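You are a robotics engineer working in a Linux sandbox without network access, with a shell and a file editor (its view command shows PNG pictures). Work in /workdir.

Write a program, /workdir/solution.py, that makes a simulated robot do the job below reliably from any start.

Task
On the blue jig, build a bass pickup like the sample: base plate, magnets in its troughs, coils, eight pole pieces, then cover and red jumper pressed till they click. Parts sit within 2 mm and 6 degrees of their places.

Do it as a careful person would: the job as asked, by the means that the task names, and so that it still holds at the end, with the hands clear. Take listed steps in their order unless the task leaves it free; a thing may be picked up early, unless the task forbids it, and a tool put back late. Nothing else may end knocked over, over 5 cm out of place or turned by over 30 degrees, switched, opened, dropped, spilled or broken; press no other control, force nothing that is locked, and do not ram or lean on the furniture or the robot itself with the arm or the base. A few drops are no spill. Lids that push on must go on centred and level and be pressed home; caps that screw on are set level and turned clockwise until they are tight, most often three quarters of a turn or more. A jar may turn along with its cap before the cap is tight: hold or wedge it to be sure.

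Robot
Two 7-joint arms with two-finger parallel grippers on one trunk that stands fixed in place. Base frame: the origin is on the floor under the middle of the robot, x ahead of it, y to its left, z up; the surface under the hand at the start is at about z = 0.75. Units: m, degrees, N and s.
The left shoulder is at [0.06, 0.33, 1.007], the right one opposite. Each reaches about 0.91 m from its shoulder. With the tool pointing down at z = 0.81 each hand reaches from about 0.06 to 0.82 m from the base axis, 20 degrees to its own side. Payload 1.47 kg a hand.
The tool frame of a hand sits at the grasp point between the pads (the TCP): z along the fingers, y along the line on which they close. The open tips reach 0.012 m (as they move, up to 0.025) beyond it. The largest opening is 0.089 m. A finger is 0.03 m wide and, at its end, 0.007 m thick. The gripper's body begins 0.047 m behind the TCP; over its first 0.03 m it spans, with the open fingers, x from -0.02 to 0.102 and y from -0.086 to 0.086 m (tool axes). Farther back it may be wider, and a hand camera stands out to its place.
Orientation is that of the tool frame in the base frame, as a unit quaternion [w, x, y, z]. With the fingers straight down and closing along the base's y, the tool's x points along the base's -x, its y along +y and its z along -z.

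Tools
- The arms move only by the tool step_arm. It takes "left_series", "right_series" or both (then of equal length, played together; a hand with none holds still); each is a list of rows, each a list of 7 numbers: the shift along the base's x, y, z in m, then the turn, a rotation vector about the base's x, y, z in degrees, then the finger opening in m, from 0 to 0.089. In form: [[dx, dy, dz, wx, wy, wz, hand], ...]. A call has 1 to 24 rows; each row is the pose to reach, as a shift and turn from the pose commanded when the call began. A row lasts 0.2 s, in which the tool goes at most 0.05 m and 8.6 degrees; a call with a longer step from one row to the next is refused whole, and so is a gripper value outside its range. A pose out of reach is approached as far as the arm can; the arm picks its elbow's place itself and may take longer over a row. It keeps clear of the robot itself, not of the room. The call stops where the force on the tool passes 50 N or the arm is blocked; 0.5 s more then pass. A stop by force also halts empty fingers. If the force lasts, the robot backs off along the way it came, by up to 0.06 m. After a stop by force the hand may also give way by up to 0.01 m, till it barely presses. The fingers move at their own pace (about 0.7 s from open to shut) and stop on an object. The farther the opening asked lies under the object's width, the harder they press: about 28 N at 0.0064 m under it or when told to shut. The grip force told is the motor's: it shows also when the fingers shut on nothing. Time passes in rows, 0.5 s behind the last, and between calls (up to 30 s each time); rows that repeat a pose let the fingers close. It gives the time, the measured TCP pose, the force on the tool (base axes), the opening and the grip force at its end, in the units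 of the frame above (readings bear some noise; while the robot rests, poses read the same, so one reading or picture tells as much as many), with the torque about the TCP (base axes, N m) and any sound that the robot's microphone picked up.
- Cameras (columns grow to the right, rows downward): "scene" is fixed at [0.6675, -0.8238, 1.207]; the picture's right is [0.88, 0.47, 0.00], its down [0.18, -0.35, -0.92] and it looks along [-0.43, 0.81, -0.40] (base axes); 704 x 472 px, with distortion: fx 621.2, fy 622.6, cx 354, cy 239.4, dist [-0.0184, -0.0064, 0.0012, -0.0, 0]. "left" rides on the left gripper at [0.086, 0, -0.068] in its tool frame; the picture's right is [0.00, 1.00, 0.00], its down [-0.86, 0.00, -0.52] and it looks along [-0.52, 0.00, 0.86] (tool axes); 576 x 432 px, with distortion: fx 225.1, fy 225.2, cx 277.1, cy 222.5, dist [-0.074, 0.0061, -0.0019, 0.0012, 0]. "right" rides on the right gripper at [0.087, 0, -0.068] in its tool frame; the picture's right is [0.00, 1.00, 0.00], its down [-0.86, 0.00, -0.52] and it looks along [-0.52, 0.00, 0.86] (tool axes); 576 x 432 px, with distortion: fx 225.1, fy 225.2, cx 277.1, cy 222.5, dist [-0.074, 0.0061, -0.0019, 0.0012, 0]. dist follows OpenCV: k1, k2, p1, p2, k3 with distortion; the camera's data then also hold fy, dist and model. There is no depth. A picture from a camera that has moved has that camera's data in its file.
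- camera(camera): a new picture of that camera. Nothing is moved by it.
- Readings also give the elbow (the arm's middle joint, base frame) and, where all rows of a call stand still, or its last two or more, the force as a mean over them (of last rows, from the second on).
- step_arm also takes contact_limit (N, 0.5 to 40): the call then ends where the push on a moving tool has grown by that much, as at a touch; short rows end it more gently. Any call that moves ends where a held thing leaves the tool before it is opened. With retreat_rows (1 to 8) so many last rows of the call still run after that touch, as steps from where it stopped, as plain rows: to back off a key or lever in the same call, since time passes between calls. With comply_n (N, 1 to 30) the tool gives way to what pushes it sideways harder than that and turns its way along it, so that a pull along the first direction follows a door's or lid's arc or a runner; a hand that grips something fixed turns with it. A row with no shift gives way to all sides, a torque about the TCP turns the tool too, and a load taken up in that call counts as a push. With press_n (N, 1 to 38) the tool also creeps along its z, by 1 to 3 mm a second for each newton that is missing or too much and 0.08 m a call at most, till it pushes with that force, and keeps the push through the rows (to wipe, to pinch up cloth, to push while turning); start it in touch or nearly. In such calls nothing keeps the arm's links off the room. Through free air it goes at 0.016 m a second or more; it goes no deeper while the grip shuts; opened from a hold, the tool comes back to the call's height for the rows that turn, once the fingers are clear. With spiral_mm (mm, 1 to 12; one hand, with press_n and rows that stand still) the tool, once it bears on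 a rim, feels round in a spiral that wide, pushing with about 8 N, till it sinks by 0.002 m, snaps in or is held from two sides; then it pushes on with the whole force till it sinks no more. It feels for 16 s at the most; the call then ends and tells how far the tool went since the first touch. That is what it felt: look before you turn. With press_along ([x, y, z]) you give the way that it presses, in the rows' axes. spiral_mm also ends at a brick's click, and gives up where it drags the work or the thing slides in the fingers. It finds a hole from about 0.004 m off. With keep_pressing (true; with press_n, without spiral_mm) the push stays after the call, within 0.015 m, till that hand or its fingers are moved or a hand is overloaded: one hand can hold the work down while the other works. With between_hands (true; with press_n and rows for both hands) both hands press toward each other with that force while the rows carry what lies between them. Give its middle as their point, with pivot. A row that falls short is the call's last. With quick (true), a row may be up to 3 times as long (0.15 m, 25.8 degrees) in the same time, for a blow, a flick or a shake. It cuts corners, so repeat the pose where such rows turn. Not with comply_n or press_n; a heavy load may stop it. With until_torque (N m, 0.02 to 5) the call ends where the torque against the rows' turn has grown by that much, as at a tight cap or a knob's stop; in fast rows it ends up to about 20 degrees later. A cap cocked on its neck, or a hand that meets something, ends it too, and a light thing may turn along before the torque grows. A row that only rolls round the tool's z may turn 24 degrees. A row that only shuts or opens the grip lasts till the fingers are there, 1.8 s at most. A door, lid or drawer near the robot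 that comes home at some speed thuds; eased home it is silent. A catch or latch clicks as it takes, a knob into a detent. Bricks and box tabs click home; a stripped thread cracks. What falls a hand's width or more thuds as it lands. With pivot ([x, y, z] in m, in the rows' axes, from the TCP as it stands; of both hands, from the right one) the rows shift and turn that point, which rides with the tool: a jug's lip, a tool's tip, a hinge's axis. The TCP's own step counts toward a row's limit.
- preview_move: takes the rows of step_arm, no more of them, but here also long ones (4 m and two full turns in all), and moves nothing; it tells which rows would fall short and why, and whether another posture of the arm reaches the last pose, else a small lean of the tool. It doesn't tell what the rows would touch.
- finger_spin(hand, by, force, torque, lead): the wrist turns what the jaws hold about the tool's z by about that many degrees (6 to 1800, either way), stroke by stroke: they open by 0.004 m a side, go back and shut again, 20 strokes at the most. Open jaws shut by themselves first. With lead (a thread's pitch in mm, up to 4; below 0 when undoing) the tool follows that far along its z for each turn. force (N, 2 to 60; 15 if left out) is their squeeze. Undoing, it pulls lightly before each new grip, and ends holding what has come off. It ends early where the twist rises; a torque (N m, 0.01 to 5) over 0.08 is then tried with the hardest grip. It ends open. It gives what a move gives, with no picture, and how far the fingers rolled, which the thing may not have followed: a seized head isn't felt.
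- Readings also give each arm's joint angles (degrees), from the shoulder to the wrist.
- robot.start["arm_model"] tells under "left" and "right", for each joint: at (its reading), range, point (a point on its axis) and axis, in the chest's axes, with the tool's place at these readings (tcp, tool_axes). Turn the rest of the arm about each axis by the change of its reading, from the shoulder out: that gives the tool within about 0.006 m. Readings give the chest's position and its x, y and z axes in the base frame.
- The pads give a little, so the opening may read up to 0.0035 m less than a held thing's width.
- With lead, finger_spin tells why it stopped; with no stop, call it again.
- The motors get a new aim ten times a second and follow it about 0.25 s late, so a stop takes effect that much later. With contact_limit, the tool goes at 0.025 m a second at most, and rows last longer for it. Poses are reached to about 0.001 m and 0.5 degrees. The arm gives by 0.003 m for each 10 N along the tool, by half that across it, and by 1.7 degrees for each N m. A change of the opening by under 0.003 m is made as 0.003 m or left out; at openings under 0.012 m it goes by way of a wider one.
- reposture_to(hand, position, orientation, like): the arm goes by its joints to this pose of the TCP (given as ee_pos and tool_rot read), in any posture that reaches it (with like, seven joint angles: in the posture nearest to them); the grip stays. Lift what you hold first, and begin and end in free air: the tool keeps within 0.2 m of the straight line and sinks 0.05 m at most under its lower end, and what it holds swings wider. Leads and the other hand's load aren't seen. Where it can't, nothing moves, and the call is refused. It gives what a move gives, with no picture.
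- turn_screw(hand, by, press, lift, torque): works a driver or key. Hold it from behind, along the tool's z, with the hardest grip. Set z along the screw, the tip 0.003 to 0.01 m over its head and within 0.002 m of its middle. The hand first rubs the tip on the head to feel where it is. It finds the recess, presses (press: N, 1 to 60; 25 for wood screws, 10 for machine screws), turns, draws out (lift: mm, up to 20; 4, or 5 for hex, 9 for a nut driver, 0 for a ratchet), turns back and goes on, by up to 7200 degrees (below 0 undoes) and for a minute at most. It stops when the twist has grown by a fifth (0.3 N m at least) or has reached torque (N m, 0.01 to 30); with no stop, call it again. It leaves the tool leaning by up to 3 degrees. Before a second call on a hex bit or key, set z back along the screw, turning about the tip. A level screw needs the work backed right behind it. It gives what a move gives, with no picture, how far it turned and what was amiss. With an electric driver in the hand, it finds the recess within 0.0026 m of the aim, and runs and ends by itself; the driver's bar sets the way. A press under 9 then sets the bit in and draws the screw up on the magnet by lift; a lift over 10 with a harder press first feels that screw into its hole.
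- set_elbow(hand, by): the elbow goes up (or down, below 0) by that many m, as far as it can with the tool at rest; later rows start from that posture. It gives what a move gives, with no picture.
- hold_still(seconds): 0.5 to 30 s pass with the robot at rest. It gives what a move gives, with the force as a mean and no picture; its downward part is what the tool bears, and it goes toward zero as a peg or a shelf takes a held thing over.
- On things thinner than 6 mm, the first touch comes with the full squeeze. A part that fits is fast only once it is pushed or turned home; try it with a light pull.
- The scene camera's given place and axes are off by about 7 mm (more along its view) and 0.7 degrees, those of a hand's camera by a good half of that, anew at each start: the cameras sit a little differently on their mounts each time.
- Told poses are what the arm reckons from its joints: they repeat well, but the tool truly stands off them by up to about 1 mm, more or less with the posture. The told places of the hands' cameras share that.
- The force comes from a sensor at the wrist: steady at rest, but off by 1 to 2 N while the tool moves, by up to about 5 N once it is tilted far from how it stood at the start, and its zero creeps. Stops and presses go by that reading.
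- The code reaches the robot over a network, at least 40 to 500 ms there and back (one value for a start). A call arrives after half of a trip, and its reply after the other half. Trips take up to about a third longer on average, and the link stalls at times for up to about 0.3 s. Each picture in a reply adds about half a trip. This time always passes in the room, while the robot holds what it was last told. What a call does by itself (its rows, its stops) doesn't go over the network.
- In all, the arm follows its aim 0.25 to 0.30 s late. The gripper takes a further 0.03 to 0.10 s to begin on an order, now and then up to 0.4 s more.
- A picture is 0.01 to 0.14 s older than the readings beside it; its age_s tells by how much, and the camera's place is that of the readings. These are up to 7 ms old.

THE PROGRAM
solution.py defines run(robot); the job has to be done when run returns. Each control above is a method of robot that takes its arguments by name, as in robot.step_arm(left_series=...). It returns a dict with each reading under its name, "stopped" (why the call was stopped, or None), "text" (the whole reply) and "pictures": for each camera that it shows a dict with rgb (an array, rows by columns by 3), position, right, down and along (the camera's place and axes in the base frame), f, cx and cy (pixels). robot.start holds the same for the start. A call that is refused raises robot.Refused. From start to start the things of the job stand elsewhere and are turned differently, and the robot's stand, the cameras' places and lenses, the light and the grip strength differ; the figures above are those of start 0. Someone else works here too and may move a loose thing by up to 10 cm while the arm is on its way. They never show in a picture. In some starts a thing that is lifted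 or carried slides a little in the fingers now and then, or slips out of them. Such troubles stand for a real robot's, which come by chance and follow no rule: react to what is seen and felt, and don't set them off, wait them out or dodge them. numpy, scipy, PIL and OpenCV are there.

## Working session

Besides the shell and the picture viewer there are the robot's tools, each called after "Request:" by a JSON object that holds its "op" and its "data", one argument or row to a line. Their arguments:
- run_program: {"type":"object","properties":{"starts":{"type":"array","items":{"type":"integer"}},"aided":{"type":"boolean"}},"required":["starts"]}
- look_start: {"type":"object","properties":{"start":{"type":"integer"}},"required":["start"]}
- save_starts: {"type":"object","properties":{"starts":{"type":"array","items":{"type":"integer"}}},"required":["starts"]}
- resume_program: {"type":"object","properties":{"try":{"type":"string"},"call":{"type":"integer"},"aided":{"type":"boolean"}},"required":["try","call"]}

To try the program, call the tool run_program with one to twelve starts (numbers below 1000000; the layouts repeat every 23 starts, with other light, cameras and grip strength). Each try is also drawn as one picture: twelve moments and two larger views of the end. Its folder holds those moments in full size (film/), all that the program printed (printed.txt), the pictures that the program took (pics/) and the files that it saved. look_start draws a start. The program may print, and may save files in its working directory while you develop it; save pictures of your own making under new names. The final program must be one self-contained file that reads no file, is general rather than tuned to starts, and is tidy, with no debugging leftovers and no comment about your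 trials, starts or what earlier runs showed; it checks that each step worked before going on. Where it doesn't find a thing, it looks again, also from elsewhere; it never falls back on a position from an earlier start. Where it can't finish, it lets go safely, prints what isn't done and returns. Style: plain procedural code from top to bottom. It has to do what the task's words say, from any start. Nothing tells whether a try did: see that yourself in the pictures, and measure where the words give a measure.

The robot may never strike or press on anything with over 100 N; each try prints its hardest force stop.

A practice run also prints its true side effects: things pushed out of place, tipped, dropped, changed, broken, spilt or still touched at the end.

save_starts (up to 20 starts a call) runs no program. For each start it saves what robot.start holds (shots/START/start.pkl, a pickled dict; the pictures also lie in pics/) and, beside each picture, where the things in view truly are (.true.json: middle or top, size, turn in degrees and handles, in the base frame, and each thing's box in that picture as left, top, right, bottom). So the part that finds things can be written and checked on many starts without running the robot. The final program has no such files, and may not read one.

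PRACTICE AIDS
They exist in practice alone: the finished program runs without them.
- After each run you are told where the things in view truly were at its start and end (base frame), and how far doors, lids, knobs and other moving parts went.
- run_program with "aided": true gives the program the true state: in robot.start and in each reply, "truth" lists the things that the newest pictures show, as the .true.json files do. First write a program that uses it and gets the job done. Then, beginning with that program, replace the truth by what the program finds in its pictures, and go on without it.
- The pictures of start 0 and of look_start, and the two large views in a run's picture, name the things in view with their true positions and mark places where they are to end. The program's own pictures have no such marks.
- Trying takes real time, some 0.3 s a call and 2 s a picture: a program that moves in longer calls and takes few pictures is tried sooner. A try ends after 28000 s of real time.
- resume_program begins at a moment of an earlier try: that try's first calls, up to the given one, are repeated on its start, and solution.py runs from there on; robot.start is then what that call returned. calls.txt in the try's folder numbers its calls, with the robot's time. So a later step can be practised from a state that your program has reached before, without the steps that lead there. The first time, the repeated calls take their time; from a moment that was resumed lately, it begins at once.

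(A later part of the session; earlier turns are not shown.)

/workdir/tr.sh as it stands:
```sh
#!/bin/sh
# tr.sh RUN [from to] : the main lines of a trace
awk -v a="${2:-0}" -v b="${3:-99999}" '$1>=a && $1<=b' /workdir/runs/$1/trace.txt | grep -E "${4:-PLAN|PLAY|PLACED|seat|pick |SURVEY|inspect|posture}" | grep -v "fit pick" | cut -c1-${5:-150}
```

Request:
{"op": "run_program", "data": {
  "starts": [155,156,157,158,160,161,162,163,164,165,166,167],
  "aided": true
}}

```text
start 155: the program ran to its end; ended at 1830 s after 1030 calls; force stops 0; side effects: none; picture: runs/032_start155/film.png
truly, at the start (base frame, m): base plate middle [0.862, 0.191, 0.763], turned -122.0 degrees; magnet bar middle [0.719, 0.084, 0.764], turned -145.0 degrees; wound coil middle [0.791, 0.278, 0.756], turned -116.0 degrees; magnet bar middle [0.689, 0.122, 0.764], turned -140.0 degrees; wound coil middle [0.808, 0.167, 0.756], turned -102.0 degrees; pole piece middle [0.556, -0.071, 0.759], turned -13.0 degrees; pole piece middle [0.712, -0.268, 0.759], turned -41.0 degrees; pole piece middle [0.619, 0.008, 0.759], turned 81.0 degrees; pole piece middle [0.541, 0.045, 0.759], turned -129.0 degrees; pole piece middle [0.613, 0.088, 0.759], turned 78.0 degrees; pole piece middle [0.35, -0.173, 0.759], turned -21.0 degrees; pole piece middle [0.336, -0.22, 0.759], turned 33.0 degrees; pole piece middle [0.433, -0.054, 0.759], turned -173.0 degrees; pickup cover middle [0.556, -0.217, 0.759], turned -120.0 degrees; red jumper middle [0.586, -0.017, 0.756], turned 141.0 degrees; mounted sample middle [0.438, -0.311, 0.767], turned -135.0 degrees
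truly, at the end (base frame, m): base plate middle [0.651, -0.077, 0.772], turned -135.0 degrees; wound coil middle [0.659, -0.084, 0.779], turned -135.0 degrees; wound coil middle [0.643, -0.069, 0.779], turned 45.0 degrees; pole piece middle [0.639, -0.104, 0.782], turned 125.0 degrees; pole piece middle [0.623, -0.089, 0.782], turned 76.0 degrees; pole piece middle [0.679, -0.064, 0.782], turned -146.0 degrees; pole piece middle [0.663, -0.048, 0.782], turned -119.0 degrees; pole piece middle [0.65, -0.062, 0.782], turned -173.0 degrees; pole piece middle [0.665, -0.077, 0.782], turned -124.0 degrees; pole piece middle [0.636, -0.075, 0.782], turned 169.0 degrees; pole piece middle [0.652, -0.091, 0.782], turned 79.0 degrees; pickup cover middle [0.651, -0.077, 0.78], turned -135.0 degrees; red jumper middle [0.62, -0.126, 0.779], turned -90.0 degrees; mounted sample middle [0.438, -0.311, 0.767], turned -135.0 degrees; microfibre cloth middle [0.626, -0.416, 0.753], its own corners [[0.61, -0.242, 0.753], [0.456, -0.424, 0.754], [0.64, -0.582, 0.753], [0.793, -0.399, 0.753]], 100% lying open
The pickup is built.
real 1349 cpu 105 views 255

start 156: the program ran to its end; ended at 1343 s after 759 calls; force stops 0; side effects: none; picture: runs/032_start156/film.png
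truly, at the start (base frame, m): base plate middle [0.636, 0.31, 0.756], turned 112.0 degrees; magnet bar middle [0.601, 0.021, 0.764], turned -105.0 degrees; wound coil middle [0.672, 0.17, 0.756], turned 165.0 degrees; magnet bar middle [0.554, 0.031, 0.764], turned -100.0 degrees; wound coil middle [0.55, 0.144, 0.756], turned 98.0 degrees; pole piece middle [0.795, -0.065, 0.759], turned -172.0 degrees; pole piece middle [0.592, -0.122, 0.759], turned -131.0 degrees; pole piece middle [0.535, -0.119, 0.759], turned -42.0 degrees; pole piece middle [0.745, -0.275, 0.759], turned -17.0 degrees; pole piece middle [0.578, -0.228, 0.759], turned -83.0 degrees; pole piece middle [0.524, -0.487, 0.759], turned -45.0 degrees; pole piece middle [0.497, -0.424, 0.759], turned 3.0 degrees; pole piece middle [0.736, -0.138, 0.759], turned 131.0 degrees; pickup cover middle [0.673, -0.321, 0.759], turned -80.0 degrees; red jumper middle [0.563, -0.46, 0.756], turned -53.0 degrees; parts rest middle [0.611, 0.019, 0.756], turned -102.0 degrees
truly, at the end (base frame, m): base plate middle [0.665, -0.144, 0.772], turned -90.0 degrees; wound coil middle [0.675, -0.144, 0.779], turned 90.0 degrees; wound coil middle [0.654, -0.144, 0.779], turned -90.0 degrees; pole piece middle [0.654, -0.173, 0.782], turned 78.0 degrees; pole piece middle [0.654, -0.135, 0.782], turned 145.0 degrees; pole piece middle [0.654, -0.116, 0.782], turned -127.0 degrees; pole piece middle [0.654, -0.154, 0.782], turned 130.0 degrees; pole piece middle [0.675, -0.135, 0.782], turned -168.0 degrees; pole piece middle [0.675, -0.172, 0.782], turned 79.0 degrees; pole piece middle [0.675, -0.153, 0.782], turned -79.0 degrees; pole piece middle [0.675, -0.115, 0.782], turned -56.0 degrees; pickup cover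 middle [0.665, -0.144, 0.78], turned 90.0 degrees; red jumper middle [0.678, -0.201, 0.779], turned 168.0 degrees; pole rack middle [0.56, -0.33, 0.754], turned -90.0 degrees; mounted sample middle [0.68, -0.46, 0.767], turned -90.0 degrees
The pickup is built.
real 1049 cpu 79 views 196

start 157: the program ran to its end; ended at 1534 s after 910 calls; force stops 0; side effects: none; picture: runs/032_start157/film.png
truly, at the start (base frame, m): base plate middle [0.506, 0.045, 0.756], turned 46.0 degrees; magnet bar middle [0.712, 0.117, 0.764], turned -135.0 degrees; wound coil middle [0.895, 0.238, 0.756], turned 163.0 degrees; magnet bar middle [0.676, 0.149, 0.764], turned -130.0 degrees; wound coil middle [0.753, 0.247, 0.756], turned -179.0 degrees; pole piece middle [0.56, -0.003, 0.759], turned -149.0 degrees; pole piece middle [0.661, 0.08, 0.759], turned -117.0 degrees; pole piece middle [0.508, -0.026, 0.759], turned 147.0 degrees; pole piece middle [0.596, 0.09, 0.759], turned 109.0 degrees; pole piece middle [0.275, -0.146, 0.759], turned -128.0 degrees; pole piece middle [0.637, -0.215, 0.759], turned 104.0 degrees; pole piece middle [0.707, -0.184, 0.759], turned 44.0 degrees; pole piece middle [0.352, -0.071, 0.759], turned -51.0 degrees; pickup cover middle [0.496, -0.172, 0.759], turned -71.0 degrees; red jumper middle [0.567, -0.146, 0.756], turned 102.0 degrees; mounted sample middle [0.403, -0.276, 0.767], turned -135.0 degrees
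truly, at the end (base frame, m): base plate middle [0.615, -0.041, 0.772], turned -135.0 degrees; pickup cover middle [0.615, -0.041, 0.78], turned 45.0 degrees; red jumper middle [0.584, -0.091, 0.779], turned 17.0 degrees; mounted sample middle [0.403, -0.276, 0.767], turned -135.0 degrees; microfibre cloth middle [0.591, -0.381, 0.753], its own corners [[0.575, -0.206, 0.753], [0.421, -0.389, 0.754], [0.604, -0.546, 0.753], [0.758, -0.364, 0.753]], 100% lying open
The pickup is built.
real 1191 cpu 108 views 239

start 158: the program ran to its end; ended at 1339 s after 782 calls; force stops 0; side effects: none; picture: runs/032_start158/film.png
truly, at the start (base frame, m): base plate middle [0.578, 0.312, 0.756], turned -37.0 degrees; magnet bar middle [0.579, 0.03, 0.764], turned -90.0 degrees; wound coil middle [0.7, 0.286, 0.756], turned -63.0 degrees; magnet bar middle [0.531, 0.027, 0.764], turned -85.0 degrees; wound coil middle [0.637, 0.137, 0.756], turned 153.0 degrees; pole piece middle [0.493, -0.355, 0.759], turned -44.0 degrees; pole piece middle [0.596, -0.224, 0.759], turned -62.0 degrees; pole piece middle [0.756, -0.252, 0.759], turned -109.0 degrees; pole piece middle [0.551, -0.232, 0.759], turned 116.0 degrees; pole piece middle [0.71, -0.326, 0.759], turned 12.0 degrees; pole piece middle [0.57, -0.164, 0.759], turned 66.0 degrees; pole piece middle [0.624, -0.318, 0.759], turned -121.0 degrees; pole piece middle [0.509, -0.223, 0.759], turned 53.0 degrees; pickup cover middle [0.544, -0.086, 0.759], turned 162.0 degrees; red jumper middle [0.721, 0.064, 0.756], turned 3.0 degrees; parts rest middle [0.589, 0.031, 0.756], turned -87.0 degrees
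truly, at the end (base frame, m): base plate middle [0.666, -0.145, 0.772], turned -90.0 degrees; pole piece middle [0.655, -0.174, 0.782], turned -123.0 degrees; pole piece middle [0.677, -0.155, 0.782], turned 124.0 degrees; pole piece middle [0.655, -0.117, 0.782], turned 169.0 degrees; pole piece middle [0.655, -0.136, 0.782], turned -56.0 degrees; pole piece middle [0.677, -0.117, 0.782], turned -78.0 degrees; pole piece middle [0.655, -0.155, 0.782], turned -25.0 degrees; pole piece middle [0.677, -0.136, 0.782], turned 147.0 degrees; pole piece middle [0.677, -0.174, 0.782], turned -30.0 degrees; pickup cover middle [0.666, -0.145, 0.78], turned 90.0 degrees; red jumper middle [0.679, -0.202, 0.779], turned 64.0 degrees; pole rack middle [0.56, -0.33, 0.754], turned -90.0 degrees; mounted sample middle [0.68, -0.46, 0.767], turned -90.0 degrees
The pickup is built.
real 1052 cpu 100 views 197

start 160: the program ran to its end; ended at 1902 s after 1047 calls; force stops 0; side effects: marker tipped; bp plug on the floor; marker was pushed out of place; picture: runs/032_start160/film.png
truly, at the start (base frame, m): base plate middle [0.928, 0.269, 0.756], turned 67.0 degrees; magnet bar middle [0.716, 0.179, 0.764], turned -134.0 degrees; wound coil middle [0.88, 0.166, 0.756], turned -147.0 degrees; magnet bar middle [0.68, 0.21, 0.764], turned -129.0 degrees; wound coil middle [0.794, 0.221, 0.756], turned -40.0 degrees; pole piece middle [0.572, 0.046, 0.759], turned -11.0 degrees; pole piece middle [0.539, -0.017, 0.759], turned 56.0 degrees; pole piece middle [0.671, -0.088, 0.759], turned -125.0 degrees; pole piece middle [0.331, -0.216, 0.759], turned -160.0 degrees; pole piece middle [0.669, -0.18, 0.759], turned -18.0 degrees; pole piece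 middle [0.518, 0.025, 0.759], turned 13.0 degrees; pole piece middle [0.722, -0.044, 0.759], turned 48.0 degrees; pole piece middle [0.507, -0.029, 0.759], turned 88.0 degrees; pickup cover middle [0.546, -0.133, 0.759], turned -138.0 degrees; red jumper middle [0.602, 0.155, 0.756], turned 115.0 degrees; pole rack middle [0.439, -0.074, 0.754], turned -125.0 degrees
truly, at the end (base frame, m): base plate middle [0.651, -0.007, 0.772], turned -135.0 degrees; pole piece middle [0.665, -0.008, 0.782], turned -147.0 degrees; pole piece middle [0.622, -0.019, 0.782], turned 169.0 degrees; pole piece middle [0.636, -0.006, 0.782], turned 11.0 degrees; pole piece middle [0.663, 0.021, 0.782], turned 6.0 degrees; pole piece middle [0.678, 0.005, 0.782], turned 124.0 degrees; pole piece middle [0.649, 0.008, 0.782], turned 34.0 degrees; pole piece middle [0.638, -0.035, 0.782], turned -81.0 degrees; pole piece middle [0.651, -0.021, 0.782], turned 83.0 degrees; pickup cover middle [0.651, -0.007, 0.78], turned -135.0 degrees; mounted sample middle [0.438, -0.24, 0.767], turned -135.0 degrees; microfibre cloth middle [0.626, -0.345, 0.753], its own corners [[0.61, -0.171, 0.753], [0.456, -0.354, 0.754], [0.64, -0.511, 0.753], [0.793, -0.328, 0.753]], 100% lying open
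Not done: red jumper.
real 1404 cpu 132 views 291

start 161: the program ran to its end; ended at 1560 s after 851 calls; force stops 0; side effects: none; picture: runs/032_start161/film.png
truly, at the start (base frame, m): base plate middle [0.387, 0.413, 0.756], turned 81.0 degrees; magnet bar middle [0.432, 0.135, 0.764], turned -92.0 degrees; wound coil middle [0.527, 0.298, 0.756], turned -78.0 degrees; magnet bar middle [0.384, 0.134, 0.764], turned -87.0 degrees; wound coil middle [0.425, 0.241, 0.756], turned -176.0 degrees; pole piece middle [0.305, -0.096, 0.759], turned 104.0 degrees; pole piece middle [0.361, -0.374, 0.759], turned -117.0 degrees; pole piece middle [0.391, 0.06, 0.759], turned -154.0 degrees; pole piece middle [0.652, -0.154, 0.759], turned -129.0 degrees; pole piece middle [0.39, -0.129, 0.759], turned 106.0 degrees; pole piece middle [0.539, -0.091, 0.759], turned 91.0 degrees; pole piece middle [0.356, 0.063, 0.759], turned -21.0 degrees; pole piece middle [0.543, -0.037, 0.759], turned 125.0 degrees; pickup cover middle [0.46, -0.204, 0.759], turned -112.0 degrees; red jumper middle [0.312, 0.076, 0.756], turned 75.0 degrees; parts rest middle [0.442, 0.135, 0.756], turned -89.0 degrees
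truly, at the end (base frame, m): base plate middle [0.466, -0.046, 0.772], turned -90.0 degrees; pole piece middle [0.454, -0.017, 0.782], turned -101.0 degrees; pole piece middle [0.476, -0.075, 0.782], turned 144.0 degrees; pole piece middle [0.455, -0.055, 0.782], turned -79.0 degrees; pole piece middle [0.454, -0.075, 0.782], turned 103.0 degrees; pole piece middle [0.477, -0.018, 0.782], turned -79.0 degrees; pole piece middle [0.476, -0.056, 0.782], turned -100.0 degrees; pole piece middle [0.455, -0.036, 0.782], turned -106.0 degrees; pole piece middle [0.477, -0.037, 0.782], turned 33.0 degrees; pickup cover middle [0.466, -0.046, 0.78], turned -90.0 degrees; red jumper middle [0.479, -0.103, 0.779], turned 0.0 degrees; mounted sample middle [0.48, -0.36, 0.767], turned -90.0 degrees; guitar pick middle [0.618, 0.505, 0.752], turned -110.0 degrees; pick tray middle [0.62, 0.47, 0.759], turned -90.0 degrees; guitar pick middle [0.618, 0.471, 0.753], turned -85.0 degrees; pole rack middle [0.36, -0.23, 0.754], turned -90.0 degrees
The pickup is built.
real 1225 cpu 86 views 220

start 162: the program ran to its end; ended at 1469 s after 789 calls; force stops 0; side effects: none; picture: runs/032_start162/film.png
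truly, at the start (base frame, m): base plate middle [0.815, 0.139, 0.768], turned 130.0 degrees; magnet bar middle [0.717, 0.111, 0.764], turned -135.0 degrees; wound coil middle [0.816, 0.161, 0.756], turned -138.0 degrees; magnet bar middle [0.681, 0.143, 0.764], turned -130.0 degrees; wound coil middle [0.74, 0.26, 0.756], turned -17.0 degrees; pole piece middle [0.754, -0.033, 0.759], turned -177.0 degrees; pole piece middle [0.567, -0.194, 0.759], turned 175.0 degrees; pole piece middle [0.62, 0.117, 0.759], turned -68.0 degrees; pole piece middle [0.329, -0.225, 0.759], turned 107.0 degrees; pole piece middle [0.33, -0.095, 0.759], turned 147.0 degrees; pole piece middle [0.638, -0.117, 0.759], turned 21.0 degrees; pole piece middle [0.337, -0.146, 0.759], turned 63.0 degrees; pole piece middle [0.256, -0.167, 0.759], turned 56.0 degrees; pickup cover middle [0.5, -0.164, 0.759], turned -119.0 degrees; red jumper middle [0.509, 0.037, 0.756], turned 55.0 degrees; mounted sample middle [0.403, -0.276, 0.767], turned -135.0 degrees
truly, at the end (base frame, m): base plate middle [0.615, -0.042, 0.772], turned -135.0 degrees; pole piece middle [0.614, -0.028, 0.782], turned -146.0 degrees; pole piece middle [0.601, -0.041, 0.782], turned -79.0 degrees; pole piece middle [0.588, -0.055, 0.782], turned -9.0 degrees; pole piece middle [0.643, -0.029, 0.782], turned -123.0 degrees; pole piece middle [0.616, -0.056, 0.782], turned -101.0 degrees; pole piece middle [0.628, -0.014, 0.782], turned 158.0 degrees; pole piece middle [0.63, -0.043, 0.782], turned 56.0 degrees; pole piece middle [0.603, -0.07, 0.782], turned -76.0 degrees; pickup cover middle [0.615, -0.042, 0.78], turned -135.0 degrees; red jumper middle [0.584, -0.092, 0.779], turned -104.0 degrees; mounted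 sample middle [0.403, -0.276, 0.767], turned -135.0 degrees; microfibre cloth middle [0.591, -0.381, 0.753], its own corners [[0.575, -0.206, 0.753], [0.421, -0.389, 0.754], [0.604, -0.546, 0.753], [0.758, -0.364, 0.753]], 100% lying open
The pickup is built.
real 1158 cpu 91 views 186

start 163: the program ran to its end; ended at 1166 s after 600 calls; force stops 0; side effects: none; picture: runs/032_start163/film.png
truly, at the start (base frame, m): base plate middle [0.549, 0.79, 0.756], turned -81.0 degrees; magnet bar middle [0.479, 0.637, 0.764], turned -92.0 degrees; wound coil middle [0.424, 0.737, 0.756], turned 122.0 degrees; magnet bar middle [0.431, 0.635, 0.764], turned -87.0 degrees; wound coil middle [0.557, 0.894, 0.756], turned 1.0 degrees; pole piece middle [0.586, 0.342, 0.759], turned -61.0 degrees; pole piece middle [0.433, 0.46, 0.759], turned -162.0 degrees; pole piece middle [0.515, 0.57, 0.759], turned -1.0 degrees; pole piece middle [0.449, 0.374, 0.759], turned 114.0 degrees; pole piece middle [0.395, 0.096, 0.759], turned -75.0 degrees; pole piece middle [0.416, 0.562, 0.759], turned -156.0 degrees; pole piece middle [0.514, 0.334, 0.759], turned 39.0 degrees; pole piece middle [0.354, 0.153, 0.759], turned -113.0 degrees; pickup cover middle [0.384, 0.409, 0.759], turned 93.0 degrees; red jumper middle [0.455, 0.569, 0.756], turned 37.0 degrees; mounted sample middle [0.53, 0.14, 0.767], turned -90.0 degrees
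truly, at the end (base frame, m): base plate middle [0.516, 0.454, 0.772], turned -90.0 degrees; pole piece middle [0.505, 0.444, 0.782], turned -146.0 degrees; pole piece middle [0.505, 0.425, 0.782], turned 80.0 degrees; pole piece middle [0.526, 0.463, 0.782], turned -95.0 degrees; pole piece middle [0.527, 0.444, 0.782], turned 26.0 degrees; pole piece middle [0.505, 0.463, 0.782], turned -168.0 degrees; pole piece middle [0.504, 0.482, 0.782], turned 115.0 degrees; pole piece middle [0.526, 0.482, 0.782], turned -56.0 degrees; pole piece middle [0.527, 0.425, 0.782], turned 156.0 degrees; pickup cover middle [0.516, 0.454, 0.78], turned -89.0 degrees; red jumper middle [0.529, 0.397, 0.779], turned -91.0 degrees; parts rest middle [0.489, 0.637, 0.756], turned -89.0 degrees; blue jig middle [0.515, 0.455, 0.762], turned -90.0 degrees; pole rack middle [0.41, 0.27, 0.754], turned -90.0 degrees; marker pen middle [0.635, 0.44, 0.759], turned -99.0 degrees; cross screwdriver middle [0.645, 0.72, 0.765], turned -97.0 degrees
The pickup is built.
real 915 cpu 54 views 144

start 164: the program ran to its end; ended at 1150 s after 589 calls; force stops 0; side effects: none; picture: runs/032_start164/film.png
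truly, at the start (base frame, m): base plate middle [0.844, 0.2, 0.766], turned 170.0 degrees; magnet bar middle [0.726, 0.115, 0.764], turned -135.0 degrees; wound coil middle [0.612, 0.064, 0.756], turned 177.0 degrees; magnet bar middle [0.69, 0.147, 0.764], turned -130.0 degrees; wound coil middle [0.829, 0.162, 0.756], turned -161.0 degrees; pole piece middle [0.696, 0.039, 0.759], turned 86.0 degrees; pole piece middle [0.631, -0.004, 0.759], turned 131.0 degrees; pole piece middle [0.448, -0.042, 0.759], turned 21.0 degrees; pole piece middle [0.33, -0.245, 0.759], turned 168.0 degrees; pole piece middle [0.588, -0.02, 0.759], turned 76.0 degrees; pole piece middle [0.577, -0.049, 0.759], turned -16.0 degrees; pole piece middle [0.526, -0.062, 0.759], turned -43.0 degrees; pole piece middle [0.691, -0.138, 0.759], turned 0.0 degrees; pickup cover middle [0.542, -0.209, 0.759], turned -110.0 degrees; red jumper middle [0.639, -0.22, 0.756], turned 151.0 degrees; pole rack middle [0.446, -0.134, 0.754], turned -135.0 degrees
truly, at the end (base frame, m): base plate middle [0.651, -0.077, 0.772], turned -135.0 degrees; wound coil middle [0.619, -0.028, 0.766], turned 25.0 degrees; magnet bar middle [0.643, -0.07, 0.77], turned 45.0 degrees; wound coil middle [0.659, -0.085, 0.779], turned -135.0 degrees; pole piece middle [0.697, 0.039, 0.759], turned 85.0 degrees; pole piece middle [0.602, 0.0, 0.755], turned -154.0 degrees; pole piece middle [0.448, -0.042, 0.759], turned 21.0 degrees; pole piece middle [0.33, -0.245, 0.759], turned 168.0 degrees; pole piece middle [0.583, -0.02, 0.759], turned 67.0 degrees; pole piece middle [0.565, -0.058, 0.755], turned -62.0 degrees; pole piece middle [0.526, -0.062, 0.759], turned -43.0 degrees; pole piece middle [0.691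, -0.138, 0.759], turned 0.0 degrees; pickup cover middle [0.542, -0.209, 0.759], turned -110.0 degrees; red jumper middle [0.639, -0.22, 0.756], turned 151.0 degrees; mounted sample middle [0.438, -0.311, 0.767], turned -135.0 degrees; microfibre cloth middle [0.626, -0.416, 0.753], its own corners [[0.61, -0.242, 0.753], [0.456, -0.424, 0.754], [0.64, -0.582, 0.753], [0.793, -0.399, 0.753]], 100% lying open
Not done: coils, pole pieces, cover, red jumper.
real 873 cpu 81 views 177

start 165: the program ran to its end; ended at 1674 s after 799 calls; force stops 0; side effects: none; picture: runs/032_start165/film.png
truly, at the start (base frame, m): base plate middle [0.839, 0.385, 0.764], turned -75.0 degrees; magnet bar middle [0.734, 0.267, 0.764], turned -146.0 degrees; wound coil middle [0.911, 0.255, 0.756], turned 25.0 degrees; magnet bar middle [0.705, 0.305, 0.764], turned -141.0 degrees; wound coil middle [0.835, 0.314, 0.756], turned -141.0 degrees; pole piece middle [0.595, 0.097, 0.759], turned 45.0 degrees; pole piece middle [0.476, -0.06, 0.759], turned -82.0 degrees; pole piece middle [0.603, 0.155, 0.759], turned -128.0 degrees; pole piece middle [0.661, 0.172, 0.759], turned 127.0 degrees; pole piece middle [0.554, 0.16, 0.759], turned 78.0 degrees; pole piece middle [0.554, 0.088, 0.759], turned -91.0 degrees; pole piece middle [0.54, 0.198, 0.759], turned -120.0 degrees; pole piece middle [0.529, 0.0, 0.759], turned 103.0 degrees; pickup cover middle [0.552, -0.073, 0.759], turned -153.0 degrees; red jumper middle [0.516, 0.17, 0.756], turned -56.0 degrees; pole rack middle [0.445, 0.007, 0.754], turned -135.0 degrees
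truly, at the end (base frame, m): base plate middle [0.65, 0.064, 0.772], turned -135.0 degrees; pole piece middle [0.662, 0.092, 0.782], turned -48.0 degrees; pole piece middle [0.649, 0.078, 0.782], turned 147.0 degrees; pole piece middle [0.622, 0.051, 0.782], turned 101.0 degrees; pole piece middle [0.678, 0.077, 0.782], turned -15.0 degrees; pole piece middle [0.664, 0.063, 0.782], turned 78.0 degrees; pole piece middle [0.637, 0.036, 0.782], turned 134.0 degrees; pole piece middle [0.636, 0.065, 0.782], turned 146.0 degrees; pole piece middle [0.651, 0.05, 0.782], turned 11.0 degrees; pickup cover middle [0.65, 0.064, 0.78], turned -135.0 degrees; red jumper middle [0.619, 0.014, 0.779], turned -178.0 degrees; mounted sample middle [0.438, -0.17, 0.767], turned -135.0 degrees
The pickup is built.
real 1206 cpu 87 views 193

start 166: the program ran to its end; ended at 1242 s after 713 calls; force stops 0; side effects: none; picture: runs/032_start166/film.png
truly, at the start (base frame, m): base plate middle [0.814, 0.35, 0.767], turned -17.0 degrees; magnet bar middle [0.722, 0.217, 0.764], turned -140.0 degrees; wound coil middle [0.881, 0.238, 0.756], turned 86.0 degrees; magnet bar middle [0.69, 0.252, 0.764], turned -135.0 degrees; wound coil middle [0.84, 0.341, 0.756], turned -128.0 degrees; pole piece middle [0.393, 0.012, 0.755], turned -135.0 degrees; pole piece middle [0.563, 0.076, 0.759], turned 59.0 degrees; pole piece middle [0.489, 0.14, 0.759], turned 163.0 degrees; pole piece middle [0.37, -0.114, 0.759], turned 92.0 degrees; pole piece middle [0.635, 0.221, 0.759], turned 19.0 degrees; pole piece middle [0.602, 0.107, 0.759], turned -6.0 degrees; pole piece middle [0.323, -0.073, 0.759], turned 37.0 degrees; pole piece middle [0.479, 0.095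, 0.759], turned 159.0 degrees; pickup cover middle [0.561, -0.069, 0.759], turned -125.0 degrees; red jumper middle [0.564, 0.141, 0.756], turned -27.0 degrees; pole rack middle [0.449, -0.012, 0.754], turned -138.0 degrees
truly, at the end (base frame, m): base plate middle [0.65, 0.063, 0.772], turned -135.0 degrees; pole piece middle [0.664, 0.062, 0.782], turned 8.0 degrees; pole piece middle [0.663, 0.091, 0.782], turned -79.0 degrees; pole piece middle [0.636, 0.064, 0.782], turned -57.0 degrees; pole piece middle [0.651, 0.048, 0.782], turned -146.0 degrees; pole piece middle [0.637, 0.035, 0.782], turned -124.0 degrees; pole piece middle [0.649, 0.078, 0.782], turned 168.0 degrees; pole piece middle [0.622, 0.051, 0.782], turned 155.0 degrees; pole piece middle [0.678, 0.075, 0.782], turned 28.0 degrees; pickup cover middle [0.65, 0.063, 0.78], turned 45.0 degrees; red jumper middle [0.619, 0.014, 0.779], turned 121.0 degrees; mounted sample middle [0.438, -0.17, 0.767], turned -135.0 degrees
The pickup is built.
real 1050 cpu 81 views 182

start 167: the program ran to its end; ended at 1723 s after 896 calls; force stops 0; side effects: none; picture: runs/032_start167/film.png
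truly, at the start (base frame, m): base plate middle [0.728, 0.427, 0.767], turned -120.0 degrees; magnet bar middle [0.649, 0.19, 0.764], turned -93.0 degrees; wound coil middle [0.71, 0.411, 0.756], turned -57.0 degrees; magnet bar middle [0.601, 0.19, 0.764], turned -88.0 degrees; wound coil middle [0.579, 0.305, 0.756], turned -65.0 degrees; pole piece middle [0.612, 0.042, 0.759], turned 158.0 degrees; pole piece middle [0.647, -0.342, 0.759], turned -130.0 degrees; pole piece middle [0.569, -0.081, 0.759], turned 29.0 degrees; pole piece middle [0.725, -0.216, 0.759], turned 87.0 degrees; pole piece middle [0.561, -0.302, 0.759], turned 81.0 degrees; pole piece middle [0.564, -0.008, 0.759], turned 70.0 degrees; pole piece middle [0.694, -0.108, 0.759], turned -26.0 degrees; pole piece middle [0.685, 0.13, 0.759], turned 7.0 degrees; pickup cover middle [0.751, -0.139, 0.759], turned -93.0 degrees; red jumper middle [0.74, 0.267, 0.756], turned -19.0 degrees; parts rest middle [0.659, 0.189, 0.756], turned -90.0 degrees
truly, at the end (base frame, m): base plate middle [0.716, 0.005, 0.772], turned -90.0 degrees; wound coil middle [0.705, 0.005, 0.779], turned -90.0 degrees; wound coil middle [0.726, 0.005, 0.779], turned -90.0 degrees; pole piece middle [0.705, 0.014, 0.782], turned 69.0 degrees; pole piece middle [0.727, 0.014, 0.782], turned 146.0 degrees; pole piece middle [0.705, -0.024, 0.782], turned -146.0 degrees; pole piece middle [0.727, 0.033, 0.782], turned -11.0 degrees; pole piece middle [0.727, -0.005, 0.782], turned 16.0 degrees; pole piece middle [0.705, -0.005, 0.782], turned -14.0 degrees; pole piece middle [0.705, 0.033, 0.782], turned -123.0 degrees; pole piece middle [0.727, -0.023, 0.782], turned -129.0 degrees; pickup cover middle [0.716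, 0.005, 0.78], turned -90.0 degrees; red jumper middle [0.729, -0.052, 0.779], turned -164.0 degrees
The pickup is built.
real 1253 cpu 94 views 235
```

```bash
cd /workdir; grep -c "OWN DROP" runs/032_*/trace.txt | tr '\n' ' ' | sed 's#runs/032_start##g; s#/trace.txt##g'; echo; grep -n "PLACED cover" runs/032_start160/trace.txt | tail -1; ./tr.sh 032_start160 1290 9999 "PLAN|PLAY|PLACED|seat|pick |SURVEY|inspect|DROP" 130 | head -60; echo; ./tr.sh 032_start164 480 9999 "PLAN|PLAY|PLACED|seat|pick |SURVEY|inspect|DROP|DRAG" 130 | head -70
```

```text
155:9 156:5 157:8 158:6 160:6 161:7 162:4 163:4 164:5 165:7 166:4 167:7 
509:1267 v173 PLACED cover [0.0 -0.7 0.0|0.0 0.0 -0.0]
1290 v177 inspect red jumper [603. 157. 750.] LYING_JUMPER [601.6 156.8 749.9|0.0 0.0 -69.7]
1290 v177 PLAN left fetch tilt 0 skew 0  clash 0.0 [ -64. -112.   26.]
1306 v178 pick True [0.4 -0.0 -0.6|-0.0 0.0 -0.0] gap 11.9 F [0.  0.4 0.4]
1310 v178   OWN DROP row 5 of 16 at [609.6 137.5 824.8]
1331 v182 inspect red jumper [609. 138. 750.] LYING_JUMPER [599.4 172.1 749.8|0.0 0.0 -93.9]
1331 v182 PLAN right tip tilt 55 skew 0  clash 24.0 [ -76. -161.   29.]
1365 v183 pick True [0.4 0.0 -0.4|-0.0 0.2 0.0] gap 11.9 F [ 0.1 -0.1  0.3]
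1367 v183   PLAY right  stopped in row 8 (right hand): the held thing left the tool; the commanded pose is now the at [596.8 155.6
1369 v183   PLAY right  None at [597.2 155.3 828.8] F [ 0.1 -0.8  0.4] heard: thud
1381 v185 inspect red jumper [597. 156. 750.] None
1412 v193 inspect red jumper [779. -66. 750.] LYING_JUMPER [776.3 -67.5 749.9|0.0 0.0 119.9]
1412 v193 PLAN right fetch tilt 20 skew 0  clash 10.0 [-77.  94.  30.]
1424 v194 pick True [0.2 -0.0 -0.0|0.0 -0.1 0.0] gap 16.9 F [-0.2 -0.6  0.4]
1446 v198 inspect red jumper [775. -18. 750.] LYING_JUMPER [776.8 -18.0 749.9|0.0 0.0 116.1]
1446 v198 PLAN right fetch tilt 27 skew 0  clash 2.0 [-109.   79.   31.]
1458 v199 pick True [0.5 -0.0 -0.0|-0.0 -0.1 0.0] gap 16.9 F [ 0.1 -0.7  0.5]
1488 v203 inspect red jumper [786.  16. 750.] LYING_JUMPER [787.1 17.7 750.0|0.0 -0.0 116.7]
1488 v203 PLAN right fetch tilt 27 skew 0  clash 4.0 [-109.   31.   31.]
1508 v204 pick True [-0.7 0.0 -0.0|-0.0 0.1 -0.0] gap 17.3 F [ 2.3 -1.9 -0.3]
1536 v208 inspect red jumper [756.  50. 750.] LYING_JUMPER [742.4 49.5 750.1|0.0 -0.0 -37.8]
1536 v208 PLAN right fetch tilt 27 skew 0  clash 11.0 [-45.  77.  31.]
1550 v209 pick False None gap 24.5 F [ 0.3 -0.2  0.3]
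1581 v215 inspect red jumper [742.  49. 750.] LYING_JUMPER [758.0 50.8 750.0|0.0 0.0 -12.4]
1581 v215 PLAN right fetch tilt 34 skew 0  clash 3.0 [-78.  92.  31.]
1602 v216 pick True [0.2 -0.0 -0.2|0.0 -0.1 0.0] gap 16.9 F [-0.2 -0.2  0.1]
1626 v218 inspect red jumper [775. -18. 750.] None
1654 v224 inspect red jumper [789. -19. 750.] None
1661 v226 inspect red jumper [ 674. -142.  750.] None
1681 v232 inspect red jumper [742.  49. 750.] None
1710 v238 inspect red jumper [931. 100. 750.] None
1749 v252 SURVEY {'wide': False}
1820 v276 SURVEY {'wide': True}
1833 v278 inspect red jumper [933. 101. 750.] None
1846 v280 inspect red jumper [990. -18. 750.] None
1860 v282 inspect red jumper [1042.   62.  750.] None
1874 v284 inspect red jumper [ 404. -311.  750.] None
1885 v286 inspect red jumper [939.  86. 750.] None
1889 v288 inspect red jumper [999. 154. 750.] None
1895 v290 inspect red jumper [742.  49. 750.] None

 486 v64 inspect magnet [641. -70. 750.] MAGNET [645.5 -57.4 770.9|0.0 -0.0 43.5]
 486 v64 PLAN right direct tilt 0 skew 0  clash 0.0 
 497 v65   FEEL magnet pick -0.74
 506 v65 pick True [-0.4 0.0 0.3|-0.0 0.0 -0.0] gap 9.9 F [ 0.3 -0.5 -0.3]
 533 v68 seat True
 549 v70 PLACED magnet [-0.0 0.0 0.0|0.0 0.0 -0.0]
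 598 v86 SURVEY {'wide': False}
 607 v88 inspect coil [828. 163. 750.] COIL [828.1 161.8 750.7|0.0 0.0 19.2]
 607 v88 PLAN left fetch tilt 27 skew 0  clash 0.0 [ -12. -114.   31.]
 624 v89 pick True [-0.4 0.0 0.0|0.0 -0.2 -0.0] gap 21.1 F [-0.7  0.  -0.7]
 629 v89   OWN DROP row 13 of 30 at [690.6  80.2 828.8]
 645 v93 inspect coil [695.  81. 750.] COIL [725.5 100.2 762.6|0.0 0.0 16.8]
 645 v93 PLAN left fetch tilt 0 skew 0  clash 0.0 [ -16. -112.   27.]
 658 v94 pick True [0.8 0.0 0.5|-0.0 0.1 0.0] gap 21.1 F [-0.3 -0.2 -0.4]
 676 v96 inspect coil [583.  13. 750.] COIL [582.3 12.8 750.6|0.0 0.0 14.8]
 676 v96 PLAN right direct tilt 0 skew 0  clash 18.0 
 694 v97   FEEL coil pick -1.04
 704 v97 pick True [-0.0 -0.0 0.4|-0.0 0.1 0.0] gap 21.1 F [ 0.  -0.2 -1. ]
 718 v98 seat True
 732 v100 PLACED coil [-0.7 0.1 0.0|0.0 0.0 0.0]
 745 v102 inspect coil [695.  81. 750.] COIL [611.4 64.3 750.4|0.0 0.0 -2.7]
 745 v102 PLAN left direct tilt 0 skew 0  clash 40.0 
 756 v103   FEEL coil pick -0.99
 766 v103 pick True [0.0 -0.0 -0.0|0.0 0.0 -0.0] gap 21.1 F [-0.1  0.  -0.7]
 771 v103   OWN DROP row 11 of 17 at [639.1 -57.9 829.9]
 772 v103 seat False
 792 v107 inspect coil [639. -58. 750.] COIL [631.2 -16.6 750.7|0.0 -0.0 39.4]
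 792 v107 PLAN left fetch tilt 34 skew 0  clash 60.0 [   3. -128.   31.]
 811 v108 pick False None gap 24.4 F [-1.5  1.3  3.4]
 834 v112 inspect coil [631. -17. 751.] COIL [631.1 -16.7 750.4|0.0 0.0 39.4]
 834 v112 PLAN left drag tilt 0 [ 7. 19.  0.] clash 0.0
 857 v112 DRAGGED to [638.   2. 811.]
 868 v116 inspect coil [638.   2. 750.] COIL [635.2 -0.5 750.7|0.0 0.0 39.6]
 868 v116 PLAN left fetch tilt 0 skew 0  clash 14.0 [ -83. -128.   27.]
 885 v117 pick True [0.0 0.0 -0.1|0.0 -0.1 0.0] gap 21.1 F [-0.1 -0.1 -0.4]
 902 v119 inspect coil [583.  35. 750.] COIL [583.0 35.6 750.7|0.0 0.0 44.7]
 902 v119 PLAN left direct tilt 0 skew 0  clash 0.0 
 914 v120   FEEL coil pick -1.17
 923 v120 pick True [-0.7 0.0 0.1|-0.0 -0.1 0.0] gap 21.1 F [-0.3  0.  -0.7]
 928 v120   PLAY left  stopped in row 23 (left hand): the held thing left the tool; the commanded pose is now the at [628.5 -47.7 
 928 v120 seat False
 947 v124 inspect coil [629. -48. 750.] None
 977 v130 inspect coil [ 746. -156.  750.] None
 983 v132 inspect coil [629. -48. 750.] None
1042 v150 SURVEY {'wide': False}
1050 v150   PLAY right  fell short at [ 354.3 -240.2  861.5] F [ 0.4 -0.8 -0.5] right hand out of reach, approached as far as the 
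1124 v174 SURVEY {'wide': True}
1142 v176 inspect coil [631. -17. 750.] None
```

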